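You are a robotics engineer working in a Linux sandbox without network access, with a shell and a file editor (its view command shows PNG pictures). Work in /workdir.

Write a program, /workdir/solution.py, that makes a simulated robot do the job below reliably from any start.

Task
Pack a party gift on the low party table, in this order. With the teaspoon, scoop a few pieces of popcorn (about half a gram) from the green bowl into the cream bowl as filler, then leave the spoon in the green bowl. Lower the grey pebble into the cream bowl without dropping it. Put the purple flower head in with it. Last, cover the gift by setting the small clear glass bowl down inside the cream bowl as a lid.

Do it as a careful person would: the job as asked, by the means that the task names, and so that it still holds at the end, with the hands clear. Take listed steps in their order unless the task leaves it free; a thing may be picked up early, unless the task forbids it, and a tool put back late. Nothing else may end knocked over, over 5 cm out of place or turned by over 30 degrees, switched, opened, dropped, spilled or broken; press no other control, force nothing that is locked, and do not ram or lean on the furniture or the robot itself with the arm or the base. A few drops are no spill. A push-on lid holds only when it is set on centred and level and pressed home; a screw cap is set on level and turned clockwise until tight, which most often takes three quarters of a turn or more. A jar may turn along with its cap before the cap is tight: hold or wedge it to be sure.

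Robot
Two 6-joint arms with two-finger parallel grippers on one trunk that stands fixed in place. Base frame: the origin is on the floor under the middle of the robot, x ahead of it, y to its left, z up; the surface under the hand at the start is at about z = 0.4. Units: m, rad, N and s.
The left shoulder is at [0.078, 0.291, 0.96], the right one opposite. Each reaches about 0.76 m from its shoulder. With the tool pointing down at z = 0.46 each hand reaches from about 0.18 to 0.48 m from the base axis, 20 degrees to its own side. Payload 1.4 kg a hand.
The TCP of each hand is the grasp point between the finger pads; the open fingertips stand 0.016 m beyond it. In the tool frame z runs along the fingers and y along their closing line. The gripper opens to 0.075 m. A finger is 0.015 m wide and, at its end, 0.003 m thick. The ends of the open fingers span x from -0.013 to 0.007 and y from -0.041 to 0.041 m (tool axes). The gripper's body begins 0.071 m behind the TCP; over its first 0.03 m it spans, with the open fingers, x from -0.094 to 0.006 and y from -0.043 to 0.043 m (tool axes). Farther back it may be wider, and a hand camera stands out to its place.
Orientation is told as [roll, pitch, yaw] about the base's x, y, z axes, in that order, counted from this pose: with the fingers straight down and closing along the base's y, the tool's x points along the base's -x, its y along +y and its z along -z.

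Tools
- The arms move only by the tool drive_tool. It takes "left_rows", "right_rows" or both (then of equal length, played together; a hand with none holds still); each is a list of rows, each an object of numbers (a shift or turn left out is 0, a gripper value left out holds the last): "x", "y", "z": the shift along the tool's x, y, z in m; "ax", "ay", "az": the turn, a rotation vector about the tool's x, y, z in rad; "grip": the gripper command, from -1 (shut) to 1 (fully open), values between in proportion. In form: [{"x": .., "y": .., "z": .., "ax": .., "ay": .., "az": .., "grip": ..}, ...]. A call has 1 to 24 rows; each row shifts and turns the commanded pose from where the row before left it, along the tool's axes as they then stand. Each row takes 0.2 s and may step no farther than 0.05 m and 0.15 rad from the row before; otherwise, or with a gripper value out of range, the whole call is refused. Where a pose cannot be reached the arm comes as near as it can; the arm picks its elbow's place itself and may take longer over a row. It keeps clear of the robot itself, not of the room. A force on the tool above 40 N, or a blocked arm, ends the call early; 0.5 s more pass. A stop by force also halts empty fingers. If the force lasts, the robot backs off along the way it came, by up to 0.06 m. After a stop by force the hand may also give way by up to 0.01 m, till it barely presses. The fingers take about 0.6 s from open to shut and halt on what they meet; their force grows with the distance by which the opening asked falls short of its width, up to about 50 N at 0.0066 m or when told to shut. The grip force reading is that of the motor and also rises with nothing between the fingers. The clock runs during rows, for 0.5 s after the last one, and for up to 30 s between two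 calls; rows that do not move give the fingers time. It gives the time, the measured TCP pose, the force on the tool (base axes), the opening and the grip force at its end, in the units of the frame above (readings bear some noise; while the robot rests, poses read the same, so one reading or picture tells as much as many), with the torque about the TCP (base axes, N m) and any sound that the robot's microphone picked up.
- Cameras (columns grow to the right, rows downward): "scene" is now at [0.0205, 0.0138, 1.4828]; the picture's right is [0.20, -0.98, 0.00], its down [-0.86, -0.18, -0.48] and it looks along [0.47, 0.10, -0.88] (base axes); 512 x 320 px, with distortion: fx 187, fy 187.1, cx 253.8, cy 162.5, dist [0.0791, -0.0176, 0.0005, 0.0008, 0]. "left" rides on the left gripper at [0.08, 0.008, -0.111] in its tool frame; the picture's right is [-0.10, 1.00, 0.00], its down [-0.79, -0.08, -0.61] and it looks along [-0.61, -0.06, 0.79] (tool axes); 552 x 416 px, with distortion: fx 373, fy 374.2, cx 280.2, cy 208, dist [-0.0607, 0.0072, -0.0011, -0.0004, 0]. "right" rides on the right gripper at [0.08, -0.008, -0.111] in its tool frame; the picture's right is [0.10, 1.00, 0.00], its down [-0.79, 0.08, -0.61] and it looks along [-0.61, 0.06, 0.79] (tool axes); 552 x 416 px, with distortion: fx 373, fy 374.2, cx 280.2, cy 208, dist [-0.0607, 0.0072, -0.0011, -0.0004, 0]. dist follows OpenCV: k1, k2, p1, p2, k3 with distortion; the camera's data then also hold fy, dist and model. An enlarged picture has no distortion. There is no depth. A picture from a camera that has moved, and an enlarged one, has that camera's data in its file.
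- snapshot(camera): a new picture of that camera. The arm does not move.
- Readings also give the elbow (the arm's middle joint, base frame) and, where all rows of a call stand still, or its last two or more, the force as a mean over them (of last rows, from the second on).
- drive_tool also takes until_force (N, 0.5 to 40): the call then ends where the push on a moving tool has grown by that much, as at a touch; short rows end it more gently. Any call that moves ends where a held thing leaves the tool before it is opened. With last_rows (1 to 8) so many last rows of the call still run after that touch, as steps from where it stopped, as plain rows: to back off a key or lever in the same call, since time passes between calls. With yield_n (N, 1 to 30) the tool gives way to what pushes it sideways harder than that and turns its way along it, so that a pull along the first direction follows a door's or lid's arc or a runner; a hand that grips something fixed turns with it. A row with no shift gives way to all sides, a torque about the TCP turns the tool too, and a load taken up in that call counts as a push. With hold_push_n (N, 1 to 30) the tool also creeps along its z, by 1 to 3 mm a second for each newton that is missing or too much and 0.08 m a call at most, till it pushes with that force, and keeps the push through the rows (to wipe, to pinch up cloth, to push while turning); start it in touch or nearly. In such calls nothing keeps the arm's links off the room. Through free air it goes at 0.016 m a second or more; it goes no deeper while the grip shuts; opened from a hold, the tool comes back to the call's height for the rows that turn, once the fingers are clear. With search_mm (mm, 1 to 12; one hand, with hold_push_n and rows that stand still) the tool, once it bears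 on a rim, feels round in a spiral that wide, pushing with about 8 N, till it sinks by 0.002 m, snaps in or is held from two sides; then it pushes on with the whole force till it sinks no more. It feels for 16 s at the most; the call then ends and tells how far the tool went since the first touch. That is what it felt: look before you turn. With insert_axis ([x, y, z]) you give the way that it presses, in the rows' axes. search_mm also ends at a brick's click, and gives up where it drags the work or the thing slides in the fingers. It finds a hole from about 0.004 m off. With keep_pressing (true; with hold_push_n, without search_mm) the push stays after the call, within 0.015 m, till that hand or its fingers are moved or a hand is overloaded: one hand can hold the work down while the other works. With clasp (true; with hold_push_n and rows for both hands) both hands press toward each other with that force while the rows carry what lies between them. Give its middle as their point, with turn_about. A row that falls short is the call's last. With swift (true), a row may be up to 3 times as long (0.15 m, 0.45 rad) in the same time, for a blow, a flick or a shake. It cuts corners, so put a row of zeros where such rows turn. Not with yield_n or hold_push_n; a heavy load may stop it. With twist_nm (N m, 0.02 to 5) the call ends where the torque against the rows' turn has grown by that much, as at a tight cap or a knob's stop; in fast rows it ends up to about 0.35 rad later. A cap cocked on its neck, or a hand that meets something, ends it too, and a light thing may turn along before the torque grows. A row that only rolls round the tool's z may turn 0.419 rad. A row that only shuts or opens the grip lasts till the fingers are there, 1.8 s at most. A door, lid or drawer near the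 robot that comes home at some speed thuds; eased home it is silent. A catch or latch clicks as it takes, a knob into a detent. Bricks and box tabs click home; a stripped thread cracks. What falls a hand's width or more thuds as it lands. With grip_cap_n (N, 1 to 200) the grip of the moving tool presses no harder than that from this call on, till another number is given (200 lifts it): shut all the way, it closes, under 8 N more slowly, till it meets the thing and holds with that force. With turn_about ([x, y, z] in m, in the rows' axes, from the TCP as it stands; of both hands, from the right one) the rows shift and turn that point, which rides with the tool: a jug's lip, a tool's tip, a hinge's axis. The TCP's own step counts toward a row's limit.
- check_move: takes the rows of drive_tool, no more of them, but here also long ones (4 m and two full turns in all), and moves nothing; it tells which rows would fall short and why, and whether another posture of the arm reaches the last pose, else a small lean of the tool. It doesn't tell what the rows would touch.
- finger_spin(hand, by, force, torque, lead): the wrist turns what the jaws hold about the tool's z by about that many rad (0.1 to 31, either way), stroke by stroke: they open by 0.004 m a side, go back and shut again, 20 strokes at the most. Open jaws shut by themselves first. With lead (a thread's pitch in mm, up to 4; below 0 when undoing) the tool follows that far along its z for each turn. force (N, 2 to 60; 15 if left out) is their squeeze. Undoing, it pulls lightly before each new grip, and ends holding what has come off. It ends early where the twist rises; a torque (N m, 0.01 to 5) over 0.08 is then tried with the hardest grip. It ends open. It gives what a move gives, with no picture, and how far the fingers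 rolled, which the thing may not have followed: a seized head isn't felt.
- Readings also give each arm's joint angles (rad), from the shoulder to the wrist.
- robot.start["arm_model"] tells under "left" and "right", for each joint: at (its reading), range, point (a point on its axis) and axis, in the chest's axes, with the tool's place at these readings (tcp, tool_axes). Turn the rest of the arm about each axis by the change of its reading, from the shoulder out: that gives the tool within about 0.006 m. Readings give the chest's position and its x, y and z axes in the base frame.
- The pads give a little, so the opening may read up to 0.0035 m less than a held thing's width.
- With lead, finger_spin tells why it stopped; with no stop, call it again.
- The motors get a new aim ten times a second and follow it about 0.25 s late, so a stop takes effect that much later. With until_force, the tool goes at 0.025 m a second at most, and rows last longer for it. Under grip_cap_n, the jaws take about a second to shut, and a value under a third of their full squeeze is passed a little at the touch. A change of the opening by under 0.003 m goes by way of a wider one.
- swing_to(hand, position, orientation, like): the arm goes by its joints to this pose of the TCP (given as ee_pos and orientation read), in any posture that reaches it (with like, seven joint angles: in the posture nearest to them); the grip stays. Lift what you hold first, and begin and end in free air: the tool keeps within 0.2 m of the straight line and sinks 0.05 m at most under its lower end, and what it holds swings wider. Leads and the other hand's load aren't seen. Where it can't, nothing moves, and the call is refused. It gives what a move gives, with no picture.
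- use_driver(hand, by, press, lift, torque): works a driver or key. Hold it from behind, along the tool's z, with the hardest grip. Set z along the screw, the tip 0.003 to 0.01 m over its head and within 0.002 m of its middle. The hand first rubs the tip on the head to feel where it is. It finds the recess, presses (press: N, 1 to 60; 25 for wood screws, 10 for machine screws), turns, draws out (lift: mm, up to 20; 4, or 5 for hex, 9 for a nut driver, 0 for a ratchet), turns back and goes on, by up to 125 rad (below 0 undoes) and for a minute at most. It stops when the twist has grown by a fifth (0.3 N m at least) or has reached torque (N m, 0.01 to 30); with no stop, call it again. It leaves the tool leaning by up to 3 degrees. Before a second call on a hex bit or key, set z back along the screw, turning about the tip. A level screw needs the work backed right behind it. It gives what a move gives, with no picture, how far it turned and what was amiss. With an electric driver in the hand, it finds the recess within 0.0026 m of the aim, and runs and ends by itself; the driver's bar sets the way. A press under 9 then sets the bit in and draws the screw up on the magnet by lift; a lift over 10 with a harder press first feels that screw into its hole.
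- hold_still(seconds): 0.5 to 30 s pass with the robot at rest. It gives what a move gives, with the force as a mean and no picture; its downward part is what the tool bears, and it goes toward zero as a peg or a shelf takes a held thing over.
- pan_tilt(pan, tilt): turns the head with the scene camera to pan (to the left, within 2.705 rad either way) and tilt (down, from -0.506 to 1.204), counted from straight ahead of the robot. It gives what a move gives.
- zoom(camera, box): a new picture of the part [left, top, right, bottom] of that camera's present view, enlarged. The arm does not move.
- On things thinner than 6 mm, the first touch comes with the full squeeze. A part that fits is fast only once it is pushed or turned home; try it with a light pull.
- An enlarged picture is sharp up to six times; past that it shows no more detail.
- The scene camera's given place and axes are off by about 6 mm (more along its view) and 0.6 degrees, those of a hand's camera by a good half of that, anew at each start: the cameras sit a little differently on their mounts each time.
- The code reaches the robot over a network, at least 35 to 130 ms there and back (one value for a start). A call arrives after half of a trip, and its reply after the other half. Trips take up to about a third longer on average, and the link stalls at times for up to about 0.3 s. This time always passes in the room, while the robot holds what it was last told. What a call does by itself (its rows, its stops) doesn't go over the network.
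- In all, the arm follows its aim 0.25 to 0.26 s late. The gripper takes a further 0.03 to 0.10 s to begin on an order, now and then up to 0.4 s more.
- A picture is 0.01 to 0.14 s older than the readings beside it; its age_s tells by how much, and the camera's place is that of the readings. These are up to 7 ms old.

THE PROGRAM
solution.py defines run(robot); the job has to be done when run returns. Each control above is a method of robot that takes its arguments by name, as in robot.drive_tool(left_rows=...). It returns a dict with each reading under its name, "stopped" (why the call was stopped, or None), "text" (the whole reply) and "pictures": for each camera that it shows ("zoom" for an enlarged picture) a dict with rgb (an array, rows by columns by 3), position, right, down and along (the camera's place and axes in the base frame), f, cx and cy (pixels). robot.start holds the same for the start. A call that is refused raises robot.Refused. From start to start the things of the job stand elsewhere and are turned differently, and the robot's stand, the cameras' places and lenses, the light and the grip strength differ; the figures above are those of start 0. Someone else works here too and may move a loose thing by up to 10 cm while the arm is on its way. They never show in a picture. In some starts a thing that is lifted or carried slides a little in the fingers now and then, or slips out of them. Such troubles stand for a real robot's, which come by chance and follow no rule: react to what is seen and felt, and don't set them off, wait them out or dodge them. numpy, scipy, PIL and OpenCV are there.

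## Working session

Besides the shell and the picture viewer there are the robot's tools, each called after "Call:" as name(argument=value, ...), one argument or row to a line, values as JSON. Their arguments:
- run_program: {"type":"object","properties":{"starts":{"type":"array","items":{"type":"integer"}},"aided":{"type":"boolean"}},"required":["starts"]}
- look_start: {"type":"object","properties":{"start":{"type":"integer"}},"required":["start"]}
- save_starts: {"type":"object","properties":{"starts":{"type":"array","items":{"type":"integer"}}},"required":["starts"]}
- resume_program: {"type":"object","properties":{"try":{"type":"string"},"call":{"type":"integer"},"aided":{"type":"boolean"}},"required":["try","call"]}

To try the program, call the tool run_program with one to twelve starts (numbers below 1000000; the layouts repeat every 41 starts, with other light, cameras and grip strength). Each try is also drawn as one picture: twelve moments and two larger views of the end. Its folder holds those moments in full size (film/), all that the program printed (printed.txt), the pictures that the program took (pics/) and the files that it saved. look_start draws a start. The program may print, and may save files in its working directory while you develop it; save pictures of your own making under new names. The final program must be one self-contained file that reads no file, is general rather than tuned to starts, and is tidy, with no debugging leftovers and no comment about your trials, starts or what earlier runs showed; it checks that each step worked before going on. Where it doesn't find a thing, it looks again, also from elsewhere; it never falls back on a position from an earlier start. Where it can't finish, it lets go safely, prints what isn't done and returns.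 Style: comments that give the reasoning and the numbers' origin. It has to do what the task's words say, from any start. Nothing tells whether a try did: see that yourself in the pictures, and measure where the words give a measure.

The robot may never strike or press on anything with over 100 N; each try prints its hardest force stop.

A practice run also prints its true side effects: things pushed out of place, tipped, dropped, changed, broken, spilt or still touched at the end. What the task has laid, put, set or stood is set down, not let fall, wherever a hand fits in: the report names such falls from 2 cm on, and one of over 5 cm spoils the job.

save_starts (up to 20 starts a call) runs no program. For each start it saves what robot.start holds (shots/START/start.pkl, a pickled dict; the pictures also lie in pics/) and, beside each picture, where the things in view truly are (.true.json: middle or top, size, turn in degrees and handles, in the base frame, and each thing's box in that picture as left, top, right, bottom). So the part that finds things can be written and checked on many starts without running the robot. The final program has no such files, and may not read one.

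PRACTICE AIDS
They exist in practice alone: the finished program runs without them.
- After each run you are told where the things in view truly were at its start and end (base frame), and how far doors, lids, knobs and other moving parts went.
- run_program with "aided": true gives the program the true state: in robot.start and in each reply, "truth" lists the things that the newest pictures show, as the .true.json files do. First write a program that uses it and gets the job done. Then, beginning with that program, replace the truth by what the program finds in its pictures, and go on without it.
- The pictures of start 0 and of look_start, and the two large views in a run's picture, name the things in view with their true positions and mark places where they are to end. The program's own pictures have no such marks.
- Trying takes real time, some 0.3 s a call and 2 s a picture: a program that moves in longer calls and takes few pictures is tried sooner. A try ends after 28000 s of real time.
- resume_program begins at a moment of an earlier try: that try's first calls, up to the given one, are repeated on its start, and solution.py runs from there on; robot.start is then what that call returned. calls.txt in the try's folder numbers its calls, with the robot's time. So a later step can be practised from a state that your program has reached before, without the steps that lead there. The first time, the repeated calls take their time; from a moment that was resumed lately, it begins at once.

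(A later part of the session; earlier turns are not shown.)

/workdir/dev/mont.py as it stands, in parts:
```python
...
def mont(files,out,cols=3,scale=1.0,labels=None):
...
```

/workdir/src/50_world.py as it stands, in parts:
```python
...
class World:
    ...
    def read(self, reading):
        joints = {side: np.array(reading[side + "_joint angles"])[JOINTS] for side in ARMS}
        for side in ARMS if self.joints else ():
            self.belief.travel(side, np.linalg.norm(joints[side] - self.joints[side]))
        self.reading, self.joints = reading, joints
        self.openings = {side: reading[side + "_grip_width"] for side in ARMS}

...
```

```bash
cd /workdir && cat src/40_motion.py src/50_world.py dev/debug.py dev/common.py dev/build.sh dev/load.py
```

```text
# --------------------------------------------------------------------------- moving

# How far friction leaves each joint behind its command (rad), from the readings of slow moves.
LAG = np.array([0.004, 0.012, 0.0035, 0.004, 0.005, 0.005])
WIDEST = 75 * MM


class Halted(Trouble):
    """The robot ended a move early: it met something, or what it held has left the fingers."""


class Hand:
    """Moves one arm so that its tool truly gets to a pose.

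    Two errors are made up for. The belief tells what the readings get wrong.
    Friction acts like play: a joint stops LAG short of its command, so every
    command leads by that much in the way that the joint is turning.
    """

    def __init__(self, world, side):
        self.world, self.side, self.chain = world, side, world.chains[side]
        self.aim = self.command = self.joints
        self.way = self.run = np.zeros(6)  # each joint's last direction, and how far it went so

    @property
    def joints(self):
        return self.world.joints[self.side]

    @property
    def opening(self):
        return self.world.openings[self.side]

    @property
    def force(self):
        return np.array(self.world.reading[self.side + "_ft_force"])

    def pose(self):
        return self.world.belief.tool(self.side, self.world.joints)

    def posture(self, pose):
        """The readings at which the tool has this pose."""
        return self.chain.inverse(pose) - self.world.belief.joint_error(self.side)

    def reserve(self, pose):
        """How far (rad) the posture for a pose is from the nearest limit; below 0 if beyond."""
        posture = self.posture(pose)
        low, high = self.chain.low + LAG, self.chain.high - LAG
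        # The elbow keeps away from being straight, and the wrist from folding the
        # camera against the forearm.
        low = np.maximum(low, [-np.inf, 0, 0.42, -1.0, -np.inf, -np.inf])
        return np.nan_to_num(np.minimum(posture - low, high - posture).min(-1), nan=-1)

    def play(self, postures, touching=False, **options):
        """Go through postures, one each 0.2 s. In touch, the unmade part of a move is kept."""
        if not np.all(np.isfinite(postures)):
            raise Trouble("a pose is out of reach")
        rows = []
        for posture in np.clip(postures, self.chain.low + LAG, self.chain.high - LAG):
            change = posture - self.aim
            moves = abs(change) > 0.001  # the readings' last digit
            way = np.where(moves, np.sign(change), self.way)
            self.run = self.run * (way == self.way) + abs(change) * moves
            self.aim, self.way = np.where(moves, posture, self.aim), way
            command = np.where(moves, posture + way * LAG, self.command)
            before, after = self.chain.forward(np.array([self.command, command]))
            for pose in between(before, after, 0.049, 0.148):  # the limits of a row
                step = map(float, six_of(np.linalg.inv(before) @ pose))
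                rows.append(dict(zip(("x", "y", "z", "ax", "ay", "az"), step)))
                before = pose
            self.command = command
        for first in range(0, len(rows), 24):
            stopped = self.drive(rows[first:first + 24], **options)
            if stopped:
                self.aim = self.command = self.joints
                self.run = np.zeros(6)
                raise Halted(f"the {self.side} arm was stopped: {stopped}")
        if not touching:
            # A joint that followed is at the edge of its play, whatever the sums say.
            followed = self.run - (self.aim - self.joints) * self.way > 0.0015
            lead = np.where(followed, self.way * LAG, np.clip(self.command - self.joints, -LAG, LAG))
            self.aim, self.command, self.run = self.joints, self.joints + lead, np.zeros(6)

    def drive(self, rows, **options):
        return self.world.call("drive_tool", **{self.side + "_rows": rows}, **options)["stopped"]

    def follow(self, poses, step=25 * MM, swing=6 * DEG, touching=False):
        """Go along straight lines through these poses, at most step and swing in 0.2 s."""
        way = [self.chain.forward(self.aim + self.world.belief.joint_error(self.side))]
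        for pose in poses:
            way.extend(between(way[-1], pose, step, swing))
        self.play(self.posture(np.array(way[1:])), touching)

    def move(self, pose, **pace):
        self.follow([pose], **pace)

    def settle(self, pose, within=1 * MM):
        """Take out what a move has left over; a turn counts at 10 cm from the tool."""
        for _ in range(3):
            error = six_of(np.linalg.inv(self.pose()) @ pose)
            if np.linalg.norm(error * [1, 1, 1, 0.1, 0.1, 0.1]) < within:
                return
            self.move(pose)

    def travel(self, pose, over=TABLE + 0.1, step=35 * MM, swing=8 * DEG):
        """Rise to the height over, swing across by the joints, and come down to pose.

        Between two postures that the arm can take it can take all, which does not hold
        for a straight line near the edge of its reach.
        """
        here = self.pose()
        ends = [shift(z=max(over - end[Z, 3], 0)) @ end for end in (here, pose)]
        corners = self.posture(np.array([here, *ends, pose]))
        postures = []
        for a, b in zip(corners, corners[1:]):
            if np.all(np.isfinite(b - a)) and abs(b - a).max() < 0.002:
                continue
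            fine = np.linspace(a, b, 201)
            poses = self.chain.forward(fine)
            length = np.linalg.norm(np.diff(place_of(poses), axis=0), axis=1).sum()
            count = np.nan_to_num(max(length / step, np.linalg.norm(b - a) / swing / 1.3))
            postures.extend(np.linspace(a, b, int(count) + 2)[1:])
        self.play(np.array(postures or [corners[-1]]))

    def feel_down(self, farthest, step=1.5 * MM):
        """Sink in small steps until something bears the hand; tells whether it did.

        Friction hides a light touch from the force reading, but it shows in how far
        the tool stays behind its aim: 2 mm of that is about 4 N.
        """
        start = self.pose()
        for depth in np.arange(step, farthest + step, step):
            self.move(shift(z=-depth) @ start, touching=True)
            if self.pose()[Z, 3] - (start[Z, 3] - depth) > 2 * MM:
                return True
        return False

    def grip(self, opening, force=200):
        """Open or shut the fingers to this width, pressing with that force at most."""
        grip = float(np.clip(2 * opening / WIDEST - 1, -1, 1))
        self.drive([{"grip": grip}], grip_cap_n=force)
        return self.opening


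# --------------------------------------------------------------------------- the world

CAMERA_DOUBT = np.array([20 * MM] * 3 + [4 * DEG] * 3)  # of a thing's pose in a camera's frame


class World:
    """The robot, its two hands, and what is known of the things on the table."""

    def __init__(self, robot):
        self.robot = robot
        self.chains = {side: Chain(robot.start, side) for side in ARMS}
        self.belief = Belief(self.chains)
        self.joints = None
        self.read(robot.start)
        self.hands = {side: Hand(self, side) for side in ARMS}
        self.lenses = dict(robot.start["pictures"])
        self.mounts = {side: np.linalg.inv(self.chains[side].forward(self.joints[side]))
                       @ camera_pose(self.lenses[side]) for side in ARMS}

    def read(self, reading):
        joints = {side: np.array(reading[side + "_joint angles"])[JOINTS] for side in ARMS}
        for side in ARMS if self.joints else ():
            self.belief.travel(side, np.linalg.norm(joints[side] - self.joints[side]))
        self.reading, self.joints = reading, joints
        self.openings = {side: reading[side + "_grip_width"] for side in ARMS}

    def call(self, control, **arguments):
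        reply = getattr(self.robot, control)(**arguments)
        if "left_joint angles" in reply:
            self.read(reply)
        return reply

    def where(self, name):
        return self.belief.thing(name, self.joints)

    def place(self, name):
        return place_of(self.where(name))

    def turn_head(self, pan, tilt):
        self.call("pan_tilt", pan=pan, tilt=tilt)
        picture = self.call("snapshot", camera="scene")["pictures"]["scene"]
        self.mounts["scene"] = camera_pose(picture)

    def view(self, camera, point=None, size=None):
        """A new view; with point, enlarged to show about size (m) from top to bottom there."""
        if point is None:
            picture = self.call("snapshot", camera=camera)["pictures"][camera]
        else:
            lens, pose = self.lenses[camera], self.mounts[camera]
            if camera in ARMS:
                pose = self.hands[camera].pose() @ pose
            point = apply(np.linalg.inv(pose), np.array([point]))[0]
            ray = point[:2] / point[Z]
            ray = ray * np.polyval([lens["dist"][1], lens["dist"][0], 1], ray @ ray)
            whole = np.array(lens["rgb"].shape[1::-1])
            half = whole / 2 * np.clip(size * lens["f"] / point[Z] / whole[1], 1 / 6, 1)
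            middle = np.clip(ray * lens["f"] + [lens["cx"], lens["cy"]], half, whole - half)
            frame = [float(edge) for edge in (*middle - half, *middle + half)]
            picture = self.call("zoom", camera=camera, box=frame)["pictures"]["zoom"]
        return View(picture, camera, self.mounts[camera], self.joints, self.openings, self.belief)

    def learn(self, name, sighting):
        """Take a sighting into the belief, unless it does not fit what is known."""
        view, belief = sighting.view, self.belief

        def misfit(state):
            pose = np.linalg.inv(view.pose(state)) @ belief.thing(name, view.joints, state)
            return sighting.errors(pose) / sighting.noise

        arms = [side for side in ARMS if side in (view.camera, belief.holder[name])]
        entries = [name, view.camera + " camera"] + arms + [side + " give" for side in arms]
        return belief.update(misfit, entries, limit=50)

    def see(self, view, name, middle=None, reach=0.13):
        """Find a thing that stands on the table, near middle or where it was; tells whether.

        The reach covers the 10 cm by which someone else may have moved it.
        """
        look, known = LOOKS[name], name in self.belief.anchor
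        pose, score = look.spot(view, self.place(name) if middle is None else middle, reach, TABLE)
        if score < look.least_score:
            return False
        starts = [pose]
        if known and apart(place_of(pose), self.place(name)) < 30 * MM:
            starts.append(self.where(name))
        sightings = [look.trace(view, start, CAMERA_DOUBT) for start in starts]
        sighting = max(filter(None, sightings), key=lambda s: s.share, default=None)
        if sighting is None or sighting.share < look.least_share:
            return False
        if known and self.learn(name, sighting):
            return True
        yaw = bearing(sighting.pose[:3, X])
        self.belief.put(name, shift(*sighting.pose[:2, 3], TABLE) @ turn(Z, yaw), ON_TABLE)
        return self.learn(name, sighting)

    def find_fingers(self, views):
        """The fingertips' places in a hand's pictures tell how its camera sits on it."""
        view = views[0]
        half = view.openings[view.camera] / 2
        for sign in (-1, 1):
            tip = (FINGERTIP + [0, half, 0]) * [1, sign, 1]

            def pixel(state, tip=tip):
                mount = view.mount @ nudge(self.belief.entry(view.camera + " camera", state))
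                return view.flatten(apply(np.linalg.inv(mount), tip[None]))[0]

            found = [fingertip(v, pixel(None)) for v in views]
            found = [p for p in found if p is not None]
            if found:
                seen = np.median(found, axis=0)
                self.belief.update(lambda state: pixel(state) - seen, [view.camera + " camera"], 20)

    def room(self, points, ignore=()):
        """The least distance of each set of points from the bowls."""
        room = np.ones(points.shape[:-2])
        for name, vessel in VESSELS.items():
            if name in self.belief.anchor and name not in ignore:
                room = np.minimum(room, vessel.distance(points, self.place(name)).min(-1))
        return room


# ---- practice only: logging
import pickle, time, traceback
np.set_printoptions(precision=1, suppress=True, linewidth=200)
_LOG = open('log.txt', 'w'); _REC = []; _W = [None]
def say(*a):
    print('%6.1f' % (_W[0].reading['time_s'] if _W[0] else 0), *a, file=_LOG, flush=True)
def true_poses(truth):
    out={}; B=[t for t in truth if t['name']=='snack bowl']
    names={'teaspoon':'spoon','painted pebble':'pebble','fresh flower head':'flower','glass rinse bowl':'glass bowl'}
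    for t in truth:
        n=names.get(t['name'])
        if t['name']=='snack bowl' and len(B)==2: n='green bowl' if t['centre'][1]==min(b['centre'][1] for b in B) else 'cream bowl'
        if n: out[n]=shift(t['centre'][0],t['centre'][1],t['foot_top_z'][0])@turn(Z,t['yaw']*DEG)
    return out
_init = World.__init__
def _i(self, robot):
    _init(self, robot); _W[0] = self; self.truth = robot.start.get('truth'); self.tag = ''; self.npic = 0
World.__init__ = _i
_call = World.call
def _c(self, control, **a):
    r = _call(self, control, **a); b = self.belief
    if r.get('pictures'):
        self.truth = r.get('truth'); self.npic += 1
        _REC.append(dict(cam=a['camera'], pic=list(r['pictures'].values())[0], joints=self.joints, openings=self.openings, truth=self.truth, tag=self.tag, t=self.reading['time_s'],
                         mean=b.mean.copy(), cov=b.cov.astype('f4'), anchor=dict(b.anchor), holder=dict(b.holder), mounts=dict(self.mounts)))
        say('PIC', len(_REC) - 1, a['camera'], self.tag)
    odd = [k for k in r if ' ' in k and not k.endswith(('joint angles', 'mean force')) and k not in ('chest position', 'chest axes', 'head pan, tilt')]
    if odd or r.get('stopped'): say('ODD', control, r.get('stopped'), {k: r[k] for k in odd})
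    return r
World.call = _c
_play = Hand.play
def _p(self, postures, touching=False, **o):
    try: _play(self, postures, touching, **o)
    finally:
        want = self.chain.forward(np.array(postures[-1])); got = self.chain.forward(self.joints)
        say(self.side[0], 'T' if touching else ' ', 'n%d' % len(postures), 'at', place_of(self.pose()) * 1e3, 'err', (place_of(got) - place_of(want)) * 1e3, 'dq', np.round((self.joints - postures[-1]) * 1e3).astype(int), 'F', self.force, 'w %.1f' % (self.opening * 1e3))
Hand.play = _p
_grip = Hand.grip
def _g(self, opening, force=200):
    w = _grip(self, opening, force); say(self.side[0], 'grip %.0f cap %s -> %.1f' % (opening * 1e3, force, w * 1e3), self.world.reading[self.side + '_gripper_force']); return w
Hand.grip = _g
_learn = World.learn
def _l(self, name, s):
    v = s.view; before = np.linalg.inv(v.pose()) @ self.belief.thing(name, v.joints)
    ok = _learn(self, name, s); after = np.linalg.inv(v.pose()) @ self.belief.thing(name, v.joints); d = six_of(np.linalg.inv(before) @ after)
    say('  learn', name, 'ok' if ok else 'REJ', 'shown %.2f share %.2f' % (s.shown, s.share), 'd', d[:3] * 1e3, d[3:] / DEG, '->', self.place(name) * 1e3, '%.0f' % (bearing(self.where(name)[:3, 0]) / DEG))
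    return ok
World.learn = _l
_run = run
def run(robot):
    try: _run(robot)
    except Exception:
        say(traceback.format_exc()); print(traceback.format_exc()[-600:])
    finally: pickle.dump((robot.start, _REC), open('log.pkl', 'wb'))
def aimed(azimuth, lean, spin=0.0):
    return turn(Z, azimuth) @ turn(Y, -np.asarray(lean)) @ turn(Z, spin) @ DOWN
def outward(hand, p): return bearing(np.asarray(p) - hand.chain.base)
def vantage(hand, point, distance, side=0.0, row=-0.27, least=0.0):
    az, lean, d = grid(outward(hand, point) + side + np.arange(-20, 21, 10) * DEG, np.arange(least/DEG, 46, 5) * DEG, distance * np.array([1, 1.15, 1.3, 1.5]))
    R = aimed(az, lean); m = hand.world.mounts[hand.side]
    rel = (R @ m @ shift(0 * d, row * d, d))[:, :3, 3]; P = np.asarray(point) - rel
    T = shift(*P.T) @ R
    cost = lean + 3 * d + 0.3 * abs(az - outward(hand, point) - side) + 9 * (hand.reserve(T) < 0.03) + 9 * (P[:, 2] < 0.485)
    return T[cost.argmin()]
def park(w, side):
    s = 1 if side == 'left' else -1
    w.hands[side].travel(shift(0.33, s * 0.46, 0.70) @ aimed(s * 0.5, 0.0), over=0.6)
def setup(robot, sides):
    w = World(robot)
    for s in ARMS: park(w, s)
    w.turn_head(0.0, 1.15)
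    w.tag = 'survey'; v = w.view('scene', [.46, -0.02, .42], .55); TP = true_poses(w.truth)
    for n, T in TP.items(): w.belief.put(n, T, ON_TABLE * [.02, .02, 1, 1, 1, .03])
    for y in (-.2, .15):
        v = w.view('scene', [.46, y, .42], .36)
        for n in ('green bowl', 'cream bowl'): w.see(v, n)
    for s in sides:
        h = w.hands[s]; V = []; n0 = 'green bowl' if s == 'right' else 'cream bowl'; sg = 1 if s == 'right' else -1
        for d, sd, least in ((.33, 0, 0), (.28, sg * .5, 0), (.25, -sg * .3, 25 * DEG)):
            h.travel(vantage(h, w.place(n0) + [0, 0, .05], d, sd, least=least)); V.append(w.view(s))
            for n in ('green bowl', 'cream bowl'): w.see(V[-1], n)
        w.find_fingers(V); say(s, w.belief.entry(s) / DEG, w.belief.entry(s + ' camera')[:3] * 1e3)
        if len(sides) > 1 and s == sides[0]: park(w, s)
    return w
def tip_at(point, R, tip=(0.006, 0, 0.016)): return shift(*point) @ R @ shift(*-np.array(tip))
def truth_of(w, name):
    t = [t for t in w.truth if t['name'] == name]; return t and (np.array(t[0]['centre']) * 1e3, t[0]['yaw'], t[0]['tilt'])
#!/bin/bash
# build.sh [experiment.py] : joins the parts with the practice logging
cd /workdir; cat src/[0-9]*.py $1 dev/debug.py > solution.py; python3 -m py_compile solution.py && wc -l solution.py
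import glob,pickle,sys,os,json,time
sys.path.insert(0,'/workdir/dev')
for _f in sorted(glob.glob('/workdir/src/[0-9]*.py')): exec(compile(open(_f).read(),_f,'exec'))
from mont import mont
np.set_printoptions(precision=2,suppress=True,linewidth=190)
def true_poses(truth):
    out={}; B=sorted([t for t in truth if t['name']=='snack bowl'],key=lambda t:t['centre'][1])
    names={'teaspoon':'spoon','painted pebble':'pebble','fresh flower head':'flower','glass rinse bowl':'glass bowl'}
    for t in truth:
        n=names.get(t['name'])
        if t['name']=='snack bowl' and len(B)==2: n='green bowl' if t is B[0] else 'cream bowl'
        if n: out[n]=shift(t['centre'][0],t['centre'][1],t['foot_top_z'][0])@turn(Z,t['yaw']*DEG)
    return out
def draw(view,sights=(),extra=()):
    im=view.rgb[...,::-1].copy(); im[view.hidden]=im[view.hidden]//2+np.uint8([60,0,0])
    for s in sights:
        for p in s.pixels: cv2.circle(im,(int(p[0]*4+2),int(p[1]*4+2)),4,(0,0,255),-1,shift=2)
    for P in extra:
        for p in P: cv2.circle(im,(int(p[0]*4+2),int(p[1]*4+2)),3,(0,255,0),-1,shift=2)
    return im
```

```bash
cd /workdir && cat dev/exp3.py dev/mont.py; sed -i "s/and k not in ('chest position', 'chest axes', 'head pan, tilt')\]/and k not in ('chest position', 'chest axes', 'head pan, tilt') and 'joints allow' not in k and 'it has an f' not in k]/" dev/debug.py; grep -v ODD runs/007_start7/log.txt | cut -c1-170 | sed -n 20,110p
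```

```text
def run(robot):
    w = setup(robot, ['left']); h = w.hands['left']; F = 'fresh flower head'
    f = w.place('flower'); az = outward(h, f); e = np.array([np.cos(az), np.sin(az), 0]); n = np.array([-e[1], e[0], 0]); up = np.array([0, 0, 1.])
    w.tag = 'flower'; h.travel(vantage(h, f, .22)); w.view('left')
    lean = next(l for l in np.arange(15, 45, 2) * DEG if h.reserve(tip_at(f + .02 * e, aimed(az, l))) > 0.01); R = aimed(az, lean); say('lean', lean / DEG)
    h.grip(0, 10)
    def probe(p, top=.018):
        h.travel(tip_at(p + (top + .012) * up, R), over=.44); h.settle(tip_at(p + (top + .012) * up, R)); h.move(tip_at(p + top * up, R), step=.006)
        ok = h.feel_down(top + .008); tip = apply(h.pose(), np.array([[.006, 0, .016]]))[0]; say('PROBE', ok, (tip - f) @ e * 1e3, (tip - f) @ n * 1e3, (tip[2] - .4) * 1e3)
    def lift(): h.move(shift(z=.03) @ h.pose()); w.view('left'); say(truth_of(w, F))
    probe(f - .045 * e, .008); lift()
    for d in (-.003, -.015, -.026):
        probe(f + d * e); lift()
    f = truth_of(w, F)[0] / 1e3 * [1, 1, 0] + .4 * up
    probe(f - .018 * e); P = h.chain.forward(h.aim + w.belief.joint_error('left'))
    h.move(shift(*-.03 * e) @ P, step=.004, touching=True); lift()
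    h.grip(.075); w.view('left'); say(truth_of(w, F)); f = truth_of(w, F)[0] / 1e3 * [1, 1, 0] + .4 * up
    h.travel(tip_at(f + .03 * up - .004 * e, R), over=.44); h.move(tip_at(f + .002 * up - .004 * e, R), step=.008); h.settle(tip_at(f + .002 * up - .004 * e, R))
    h.grip(0, 4); w.view('left'); say(truth_of(w, F)); lift(); h.move(shift(z=-.028) @ h.pose(), step=.008); h.grip(.075); lift()
    # pebble
    p = w.place('pebble') + [0, 0, .0115]; w.tag = 'pebble'
    for d in (.3, .2): h.travel(vantage(h, p, d)); v = w.view('left'); w.see(v, 'cream bowl')
    h.grip(.056); R = aimed(0, 28 * DEG); G = shift(*p + [0, 0, .004]) @ R
    h.travel(G @ shift(z=-.07)); w.view('left'); h.move(G, step=.01); h.settle(G); h.grip(0, 15); w.view('left'); say(truth_of(w, 'painted pebble'))
    h.move(shift(z=.08) @ h.pose()); w.view('left'); say(truth_of(w, 'painted pebble'))
    c = w.place('cream bowl'); G = shift(*c + [0, 0, .007 + .0155 + .012]) @ aimed(outward(h, c), 28 * DEG); say('reserve', h.reserve(G))
    h.travel(shift(z=.06) @ G); v = w.view('left'); w.see(v, 'cream bowl'); h.move(shift(z=.01) @ G, step=.012); h.settle(shift(z=.01) @ G); h.move(G, step=.005); h.feel_down(.025)
    h.grip(.055); h.move(h.pose() @ shift(z=-.07)); w.view('left'); say(truth_of(w, 'painted pebble'))
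    # glass
    g = w.place('glass bowl'); w.tag = 'glass'; h.grip(.075)
    for d in (.3, .22): h.travel(vantage(h, g, d)); w.view('left')
    az = outward(h, g); e = np.array([np.cos(az), np.sin(az), 0]); h.grip(.028)
    G = tip_at(g - .054 * e + .025 * up, aimed(az, 28 * DEG, -90 * DEG), (0, 0, .016)); say('reserve', h.reserve(G))
    h.travel(G @ shift(z=-.05)); w.view('left'); h.move(G, step=.008); h.settle(G); h.grip(0, 25); w.view('left'); say(truth_of(w, 'glass rinse bowl'))
    held = np.linalg.inv(h.pose()) @ shift(*g)
    h.move(shift(z=.08) @ h.pose(), step=.012); w.view('left'); say(truth_of(w, 'glass rinse bowl'))
    G = shift(*c + [0, 0, .04]) @ turn(Z, outward(h, c) - az) @ np.linalg.inv(held); say('reserve', h.reserve(G))
    h.travel(shift(z=.04) @ G, step=.02); w.view('left'); w.view('scene', c, .25); say(truth_of(w, 'glass rinse bowl')); h.move(shift(z=.01) @ G, step=.008); h.settle(shift(z=.01) @ G); h.move(G, step=.005); h.feel_down(.025)
    w.view('scene', c, .25); say(truth_of(w, 'glass rinse bowl'))
    h.grip(.012); h.move(h.pose() @ shift(z=-.06), step=.01); h.grip(.075); h.travel(vantage(h, c + .04 * up, .25)); w.view('left'); park(w, 'left'); w.view('scene', c, .25)
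import sys,cv2,numpy as np
def mont(files,out,cols=3,scale=1.0,labels=None):
    ims=[cv2.imread(f) if isinstance(f,str) else f for f in files]
    ims=[cv2.resize(i,None,fx=scale,fy=scale,interpolation=cv2.INTER_CUBIC if scale>1 else cv2.INTER_AREA) for i in ims]
    h=max(i.shape[0] for i in ims);w=max(i.shape[1] for i in ims)
    rows=(len(ims)+cols-1)//cols
    M=np.zeros((rows*h,cols*w,3),np.uint8)
    for k,i in enumerate(ims):
        i=i.copy()
        lab=labels[k] if labels else (files[k].split('/')[-1] if isinstance(files[k],str) else str(k))
        cv2.putText(i,lab,(3,14),0,0.45,(0,0,0),3);cv2.putText(i,lab,(3,14),0,0.45,(0,255,255),1)
        M[k//cols*h:k//cols*h+i.shape[0],k%cols*w:k%cols*w+i.shape[1]]=i
    cv2.imwrite(out,M)
if __name__=='__main__':
    mont(sys.argv[4:],sys.argv[1],int(sys.argv[2]),float(sys.argv[3]))
  12.2   learn green bowl REJ shown 0.72 share 0.99 d [-0.  0.  0.] [0. 0. 0.] -> [ 454.7 -127.4  400.1] 1
  12.2   learn green bowl ok shown 0.72 share 0.99 d [ 0.1  2.4 -5.3] [-0.   2.  -5.6] -> [ 470.8 -144.9  400. ] -6
  12.2   learn cream bowl ok shown 1.00 share 0.99 d [ 5.9 -8.   2. ] [-0.3 -0.   2.5] -> [357.2  23.  399.8] -9
  14.8 l   n8 at [293.3  56.7 559.4] err [-0.2 -0.4  1. ] dq [ 2 -4  1  5  3  1] F [ 1.1 -0.1 -2.8] w 75.0
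  14.8 PIC 6 left survey
  14.8   learn green bowl ok shown 0.43 share 1.00 d [-4.5 -8.4 -0.8] [-1.4  0.9 -6.6] -> [ 462.2 -133.5  399.9] -23
  14.8   learn cream bowl ok shown 1.00 share 0.99 d [ 0.3 -0.1 -1.1] [-1.   0.7  0.9] -> [362.   29.  399.6] -12
  14.8 left [-0.   1.2 -0.2 -1.6  0.2 -0.7] [-0.3 -2.8  3.6]
  17.8 l   n10 at [448.5 328.5 501.4] err [-0.1  2.   1.5] dq [-3 -7  9 -3  5  2] F [-3.9 -1.   3.4] w 75.0
  17.8 PIC 7 left flower
  17.8 lean 14.999999999999998
  23.2 l grip 0 cap 10 -> 0.6 0.1
  25.0 l   n6 at [413.5 321.3 436.1] err [ 0.7 -1.8 -0.8] dq [  2   5 -13  14  -6   4] F [1.2 0.4 1.4] w 0.6
  25.9 l   n1 at [414.  324.5 436.4] err [ 1.3  1.3 -0.6] dq [-1  3 -3 -5  5 -2] F [ 1.2 -0.5 -4.2] w 0.6
  26.7 l   n1 at [408.9 323.8 436. ] err [-3.8  0.7 -1.1] dq [-5  2  8 -4 -4  2] F [ 2.  -0.6 -2.5] w 0.6
  27.5 l   n1 at [412.4 321.5 437.1] err [-0.4 -1.6  0.1] dq [ 6  0 -1  5  3 -2] F [-0.3 -0.1 -2.7] w 0.6
  28.7 l   n3 at [414.8 322.7 424.9] err [ 2.1 -0.4 -0.1] dq [ 0  1 -4 -2 -2  4] F [-2.4 -0.6  2.9] w 0.6
  29.6 l T n1 at [415.6 322.8 424.3] err [0.8 0.1 0.9] dq [ 0 -3  2 -1  0  0] F [-2.2 -1.3  4.2] w 0.6
  30.4 l T n1 at [416.8 322.8 422.8] err [2.  0.1 0.8] dq [ 0 -2 -2  0  0  0] F [-2.9 -0.5  4.1] w 0.6
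  31.2 l T n1 at [416.  322.8 419.9] err [ 1.2  0.1 -0.5] dq [ 0  3 -6  1  0  0] F [-2.6 -0.7  4.5] w 0.6
  32.0 l T n1 at [416.9 323.2 419.8] err [2.1 0.5 0.9] dq [-1 -2 -2  0  0  0] F [-2.1 -0.4  4.2] w 0.6
  32.9 l T n1 at [416.3 323.2 417. ] err [ 1.5  0.5 -0.5] dq [-1  3 -6 -1  0  0] F [-2.9 -0.4  5.8] w 0.6
  33.7 l T n1 at [416.5 323.2 415.8] err [ 1.7  0.5 -0.1] dq [-1  2 -6  2  0  0] F [-2.1 -0.9  4.3] w 0.6
  34.5 l T n1 at [416.7 323.2 415.5] err [1.9 0.5 1.1] dq [-1 -2 -6  9  0  0] F [-3.2  0.2  5.7] w 0.6
  35.3 l T n1 at [417.7 323.3 415.1] err [2.9 0.5 2.2] dq [-1 -6 -7 15  0  0] F [-2.7 -0.1  6. ] w 0.6
  35.3 PROBE True -39.959730796076364 -0.2948003535840544 -1.9300312328028868
  36.3 l   n2 at [419.  323.3 443.6] err [ 1.3  0.1 -1.4] dq [ -2   7 -11   2  -5  -2] F [ 2.9  0.6 -6.4] w 0.6
  36.3 PIC 8 left flower
  36.3 (array([457., 326., 406.]), -167.0, 0)
  37.5 l   n2 at [455.6 326.5 449.4] err [0.9 0.6 2.4] dq [ 2 -8  5  2  7 -5] F [-5.   1.1  5.5] w 0.6
  38.4 l   n1 at [454.5 327.  447. ] err [-0.2  1.1 -0.1] dq [-3 -1  5 -8  0  0] F [-2.2  0.7  4.2] w 0.6
  39.2 l   n1 at [453.7 324.9 446.8] err [-0.9 -1.  -0.2] dq [ 0  1 -2  5 -4  4] F [-1.8  0.8  3.8] w 0.6
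  40.0 l   n1 at [453.5 325.9 446.6] err [-1.2 -0.  -0.4] dq [ 2  1  0  2  5 -3] F [0.9 0.2 0.4] w 0.6
  41.1 l   n2 at [452.7 326.4 436.4] err [-2.   0.5  1.4] dq [-3 -8 17 -7 -2  2] F [-3.1 -0.5  4.7] w 0.6
  41.9 l T n1 at [453.7 325.7 433.9] err [ 1.  -0.7 -1. ] dq [ 2  5 -7 -1  0  0] F [-2.6 -0.3  3. ] w 0.6
  42.7 l T n1 at [454.7 326.6 432.5] err [ 2.   0.1 -0.9] dq [  0   6 -10  -1   0   0] F [-2.  -0.1  4.5] w 0.6
  43.5 l T n1 at [455.  325.7 430.1] err [ 2.3 -0.7 -1.8] dq [  2   9 -14  -1   0   2] F [-4.  -0.5  5.1] w 0.6
  44.3 l T n1 at [455.2 325.3 429. ] err [ 2.5 -1.1 -1.4] dq [  3   8 -14   0   0   2] F [-4.5 -1.9  7. ] w 0.6
  45.2 l T n1 at [454.3 325.7 427.4] err [ 1.6 -0.8 -1.5] dq [  2   8 -11  -2   0   2] F [-2.6  0.   3.4] w 0.6
  46.0 l T n1 at [454.9 325.7 425.8] err [ 2.2 -0.7 -1.6] dq [  2   8 -12  -3   0   2] F [-3.3 -0.1  5.1] w 0.6
  46.8 l T n1 at [456.4 325.8 424.9] err [ 3.7 -0.6 -1. ] dq [  2   8 -16  -1   0   2] F [-4.1 -0.5  5.6] w 0.6
  47.6 l T n1 at [456.2 325.8 423.2] err [ 3.5 -0.7 -1.1] dq [  2   8 -17   1   0   2] F [-4.1 -0.4  6. ] w 0.6
  48.5 l T n1 at [455.8 325.7 421.5] err [ 3.1 -0.8 -1.4] dq [  3   9 -17   1   2   2] F [-5.3 -0.1  7.7] w 0.6
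  49.3 l T n1 at [456.1 325.8 420.3] err [ 3.4 -0.7 -1.1] dq [  2   8 -18   2   0   2] F [-3.8  0.6  4.3] w 0.6
  50.1 l T n1 at [455.5 325.7 418.9] err [ 2.8 -0.7 -1. ] dq [  2   7 -13  -1   0   2] F [-3.9 -0.2  4.8] w 0.6
  50.9 l T n1 at [455.6 325.3 418.7] err [ 2.8 -1.1  0.3] dq [  3   5 -22  20   0   2] F [-6.9  0.   9.9] w 0.6
  51.8 l T n1 at [456.5 325.8 418.8] err [ 3.7 -0.6  2. ] dq [  2   1 -22  27   0   2] F [-3.9  0.3  7.3] w 0.6
  52.6 l T n1 at [456.7 325.8 418.9] err [ 3.9 -0.6  3.6] dq [  2  -3 -26  41   0   2] F [-3.7 -0.1 10.7] w 0.6
  52.6 PROBE True -1.236001235752143 -0.30307314372775895 1.9061902993350865
  53.6 l   n2 at [456.7 322.8 445.6] err [ 0.1 -3.  -3.2] dq [  7  15 -20  10   0   5] F [ 1.5  0.7 -4.3] w 0.6
  53.6 PIC 9 left flower
  53.6 (array([457., 326., 406.]), -167.0, 0)
  54.6 l   n1 at [444.4 326.2 447.3] err [1.7 1.1 0.3] dq [ 0  0 -1 -5  7  2] F [ 2.2  0.2 -2.1] w 0.6
  55.4 l   n1 at [442.2 324.9 447.9] err [-0.5 -0.2  0.9] dq [-1 -4  7 -3 -4 -5] F [ 2.  0. -4.] w 0.6
  56.3 l   n1 at [447.8 325.2 447.9] err [5.1 0.1 1. ] dq [ -1   2 -17   9  -2   4] F [-2.7 -1.4  4.3] w 0.6
  57.1 l   n1 at [439.6 325.7 446.3] err [-3.   0.5 -0.8] dq [-1  0  9 -5  3  0] F [ 0.8  0.4 -3.7] w 0.6
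  58.1 l   n2 at [444.  325.7 435.2] err [1.4 0.6 0.2] dq [-3  0 -3 -1 -4 -3] F [-2.5 -1.2  3.8] w 0.6
  59.0 l T n1 at [441.5 326.3 431.7] err [-2.5  0.6 -2. ] dq [-2  6 -2  1  0  0] F [-2.6 -0.5  4.2] w 0.6
  59.8 l T n1 at [444.3 327.3 431.2] err [ 0.3  1.7 -0.9] dq [-4  5 -8  5  0 -2] F [-2.4 -0.3  4.7] w 0.6
  60.6 l T n1 at [444.3 327.3 431.2] err [0.3 1.7 0.6] dq [-4 -1 -1  3  0 -2] F [-1.5  0.   3.3] w 0.6
  61.5 l T n1 at [443.1 327.6 429.7] err [-0.9  2.   0.6] dq [-5 -3  4  2  0 -2] F [-2.2 -1.1  3.2] w 0.6
  62.3 l T n1 at [443.1 327.6 427.6] err [-0.9  2.  -0. ] dq [-5  0 -1  5  0 -2] F [-2.4 -1.   3.8] w 0.6
  63.1 l T n1 at [442.5 327.6 425.8] err [-1.5  1.9 -0.4] dq [-5  1  0  4  0 -2] F [-1.9 -1.3  3.8] w 0.6
  63.9 l T n1 at [443.2 327.6 424.7] err [-0.8  2.   0.1] dq [-5  0  0  3  0 -2] F [-2.9 -0.5  4.3] w 0.6
  64.7 l T n1 at [443.8 327.7 423.3] err [-0.3  2.   0.1] dq [-5  0 -3  6  0 -2] F [-4.5 -1.2  6. ] w 0.6
  65.5 l T n1 at [443.  327.2 421. ] err [-1.   1.6 -0.7] dq [-4  3 -5  7  0 -2] F [-3.1 -0.1  5.1] w 0.6
  66.4 l T n1 at [443.6 327.7 420.1] err [-0.4  2.  -0.1] dq [-5  2 -6  9  0 -2] F [-2.5  0.   4.5] w 0.6
  67.2 l T n1 at [443.5 327.7 419.1] err [-0.5  2.   0.5] dq [-5  0 -7 15  0 -2] F [-4.9 -0.6  8.5] w 0.6
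  68.0 l T n1 at [444.2 327.7 419.5] err [0.1 2.  2.4] dq [-5 -6 -4 20  0 -2] F [-3.2 -0.5  6.8] w 0.6
  68.0 PROBE True -13.396170208791562 2.430160682514907 2.4838827549030773
  69.0 l   n2 at [444.2 329.5 448.8] err [-0.1  1.8 -0.7] dq [-4  3 -6  5  0 -5] F [ 0.7 -1.  -3.9] w 0.6
  69.0 PIC 10 left flower
  69.0 (array([457., 326., 406.]), -167.0, 0)
  70.0 l   n1 at [430.6 325.  445. ] err [-1.   0.6 -2. ] dq [  0   9 -14  14   4   0] F [ 3.5  1.3 -5.4] w 0.6
  70.9 l   n1 at [431.2 322.2 447.7] err [-0.5 -2.2  0.7] dq [  4  -4  13 -14  -3   4] F [-0.7  0.9 -1.2] w 0.6
  71.7 l   n1 at [434.1 325.4 447.9] err [2.4 1.  0.9] dq [-1 -2  2 -9  2 -3] F [-0.1 -1.   3.2] w 0.6
  72.5 l   n1 at [431.8 325.7 447.5] err [0.1 1.3 0.6] dq [-5  0 -7 14 -3  2] F [ 0.6 -0.1  2.2] w 0.6
  73.7 l   n3 at [431.3 323.2 436.2] err [-0.4 -1.2  1.2] dq [ 4 -5  7 -2  2  0] F [-2.6  0.7  3.6] w 0.6
  74.6 l T n1 at [430.1 323.2 434.2] err [-1.2 -0.1 -0.5] dq [ 0  1  2 -1  0  0] F [-2.5  1.2  3.1] w 0.6
  75.4 l T n1 at [428.6 323.7 432.4] err [-2.7  0.5 -0.8] dq [-2  1  6 -3 -2 -5] F [-1.9  0.4  3.5] w 0.6
  76.2 l T n1 at [431.  323.4 431.1] err [-0.3  0.2 -0.6] dq [ 0  2  0 -3  0 -5] F [-1.9 -1.2  3. ] w 0.6
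  77.0 l T n1 at [430.6 323.4 429.3] err [-0.6  0.2 -0.9] dq [ 0  3 -1 -2  0 -5] F [-2.  -1.2  3.3] w 0.6
  78.0 l T n1 at [430.9 323.4 428.1] err [-0.4  0.2 -0.6] dq [ 0  2  1 -3  0 -5] F [-2.7  0.5  3.4] w 0.6
  78.8 l T n1 at [428.8 322.6 426.4] err [-2.5 -0.7 -0.8] dq [ 2  1  7 -4  0 -5] F [-1.3  0.   4.5] w 0.6
  79.7 l T n1 at [429.2 323.3 424.3] err [-2.   0.1 -1.4] dq [ 0  4  3 -6  0 -5] F [-3.2  0.6  6. ] w 0.6
  80.5 l T n1 at [429.9 323.4 422.7] err [-1.4  0.1 -1.5] dq [ 0  4  1 -5  0 -5] F [-2.4 -0.2  3.6] w 0.6
  81.3 l T n1 at [430.7 322.7 421.2] err [-0.5 -0.6 -1.5] dq [ 2  5 -3 -3  0 -5] F [-1.8 -0.5  2.4] w 0.6
  82.1 l T n1 at [430.9 322.7 420. ] err [-0.3 -0.6 -1.2] dq [ 2  4 -2 -3  0 -5] F [-2.1 -0.4  3.5] w 0.6
  83.0 l T n1 at [429.8 322.6 418.8] err [-1.5 -0.6 -0.9] dq [ 2  2  4 -6  0 -5] F [-2.  -0.5  4.4] w 0.6
  83.8 l T n1 at [430.7 322.7 419. ] err [-0.7 -0.6  0.9] dq [ 2 -3  3  4  0 -5] F [-3.9  0.6  5.6] w 0.6
  84.7 l T n1 at [431.3 322.7 419. ] err [-0.1 -0.5  2.3] dq [ 2 -8  2 14  0 -5] F [-3.5  0.2  7.9] w 0.6
```

View /workdir/runs/007_start7/film.png

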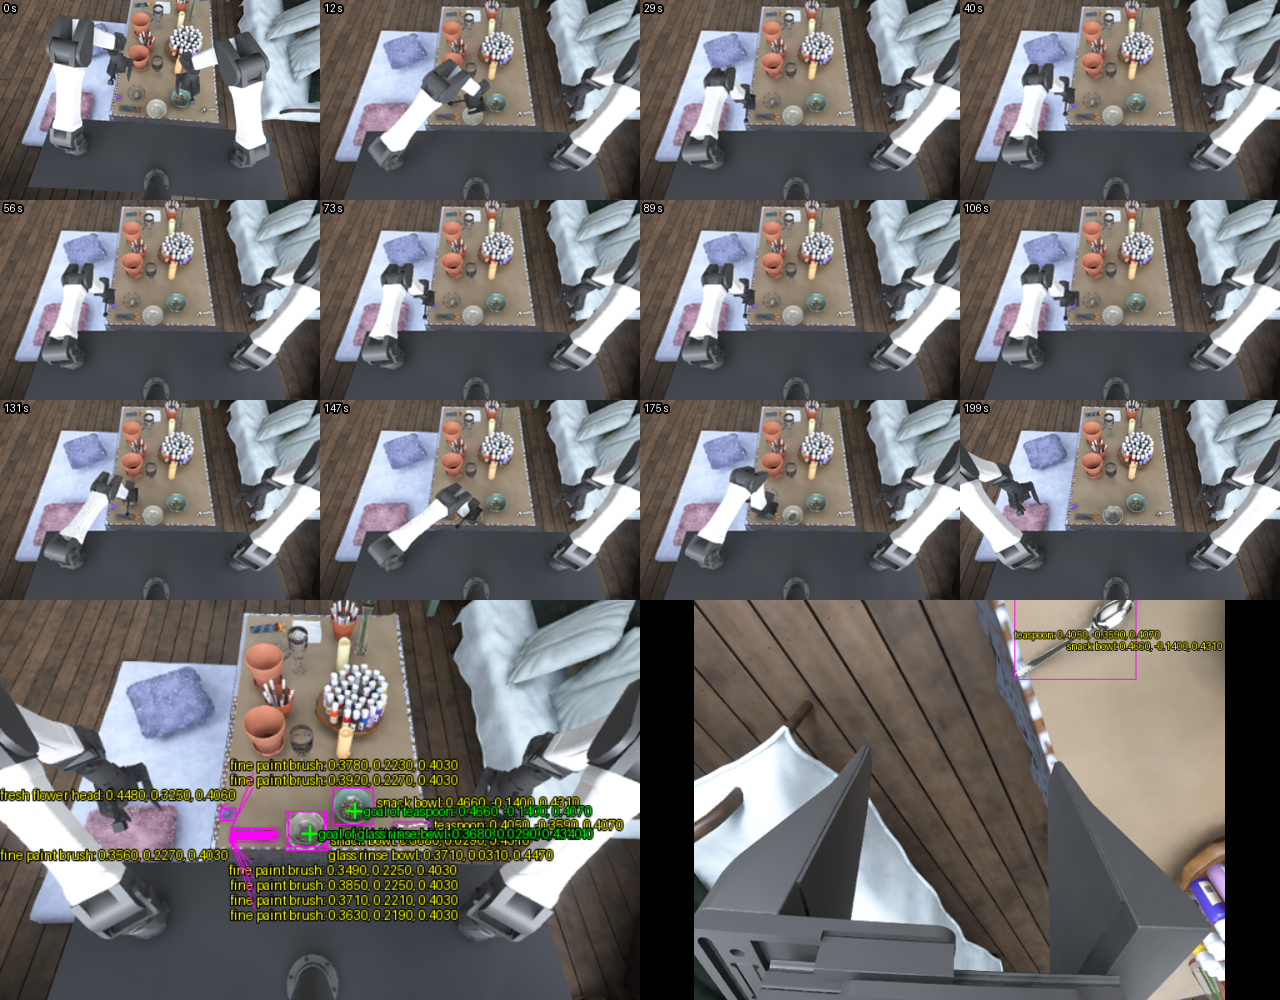

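```bash
cd /workdir && grep -E "PROBE|grip|array|PIC" runs/007_start7/log.txt | grep -v ODD | cut -c1-150 | sed -n 8,45p; echo; grep -E "PROBE|grip|array" runs/007_start0/log.txt | grep -v ODD| cut -c1-150 | head -16
cat > /tmp/a.py <<'E'
exec(open('/workdir/dev/load.py').read())
st,R=pickle.load(open('/workdir/runs/007_start7/log.pkl','rb'))
mont([r['pic']['rgb'][...,::-1].copy() for r in R[7:16]],'/tmp/m.png',3,0.8,[str(i) for i in range(7,16)])
E
python3 /tmp/a.py
```

```text
  17.8 PIC 7 left flower
  23.2 l grip 0 cap 10 -> 0.6 0.1
  35.3 PROBE True -39.959730796076364 -0.2948003535840544 -1.9300312328028868
  36.3 PIC 8 left flower
  36.3 (array([457., 326., 406.]), -167.0, 0)
  52.6 PROBE True -1.236001235752143 -0.30307314372775895 1.9061902993350865
  53.6 PIC 9 left flower
  53.6 (array([457., 326., 406.]), -167.0, 0)
  68.0 PROBE True -13.396170208791562 2.430160682514907 2.4838827549030773
  69.0 PIC 10 left flower
  69.0 (array([457., 326., 406.]), -167.0, 0)
  84.7 PROBE True -26.711738156949007 -1.5936861506029365 1.97674463569808
  85.7 PIC 11 left flower
  85.7 (array([457., 326., 406.]), -167.0, 0)
 100.8 PROBE True -13.997384972597901 -3.4110203470174345 1.8775673173140883
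 104.1 PIC 12 left flower
 104.1 (array([448., 325., 406.]), -168.0, 0)
 105.5 l grip 75 cap 200 -> 74.5 0.1
 105.5 PIC 13 left flower
 105.5 (array([448., 325., 406.]), -168.0, 0)
 116.1 l grip 0 cap 4 -> 0.0 18.2
 116.1 PIC 14 left flower
 116.1 (array([448., 325., 406.]), -168.0, 0)
 117.3 PIC 15 left flower
 117.3 (array([448., 325., 406.]), -168.0, 0)
 120.2 l grip 75 cap 200 -> 74.5 0.0
 121.2 PIC 16 left flower
 121.2 (array([448., 325., 406.]), -168.0, 0)
 123.4 PIC 17 left pebble
 125.3 PIC 18 left pebble
 126.5 l grip 56 cap 200 -> 56.5 0.1
 129.1 PIC 19 left pebble
 135.0 l grip 0 cap 15 -> 36.7 15.5
 135.0 PIC 20 left pebble
 135.0 (array([491., 189., 417.]), -180.0, 0)
 136.7 PIC 21 left pebble
 136.7 (array([485., 189., 495.]), 180.0, 1)
 139.1 PIC 22 left pebble

  23.1 l grip 0 cap 10 -> 0.0 0.1
  36.0 PROBE True -45.24962154581502 -1.956943888275235 -3.997628613533144
  37.0 (array([463., 270., 406.]), -59.0, 0)
  49.7 PROBE True -1.1894783764241836 0.769749130192477 7.602648921528454
  50.7 (array([463., 270., 406.]), -59.0, 0)
  61.9 PROBE True -12.629973991824226 -2.216916226570168 7.90876275296315
  62.9 (array([464., 270., 406.]), -59.0, 0)
  71.8 PROBE True -27.24942051108401 -0.7553136926173033 7.846936236263147
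  72.7 (array([464., 270., 406.]), -59.0, 0)
  85.2 PROBE True -14.729659954744907 0.09222245102628607 7.878950470579071
  88.3 (array([450., 271., 406.]), -59.0, 0)
  89.5 l grip 75 cap 200 -> 74.5 0.1
  89.5 (array([450., 271., 406.]), -59.0, 0)
  97.8 l grip 0 cap 4 -> 45.5 5.6
  97.8 (array([450., 270., 406.]), -60.0, 0)
  98.9 (array([451., 269., 435.]), -60.0, 0)
```

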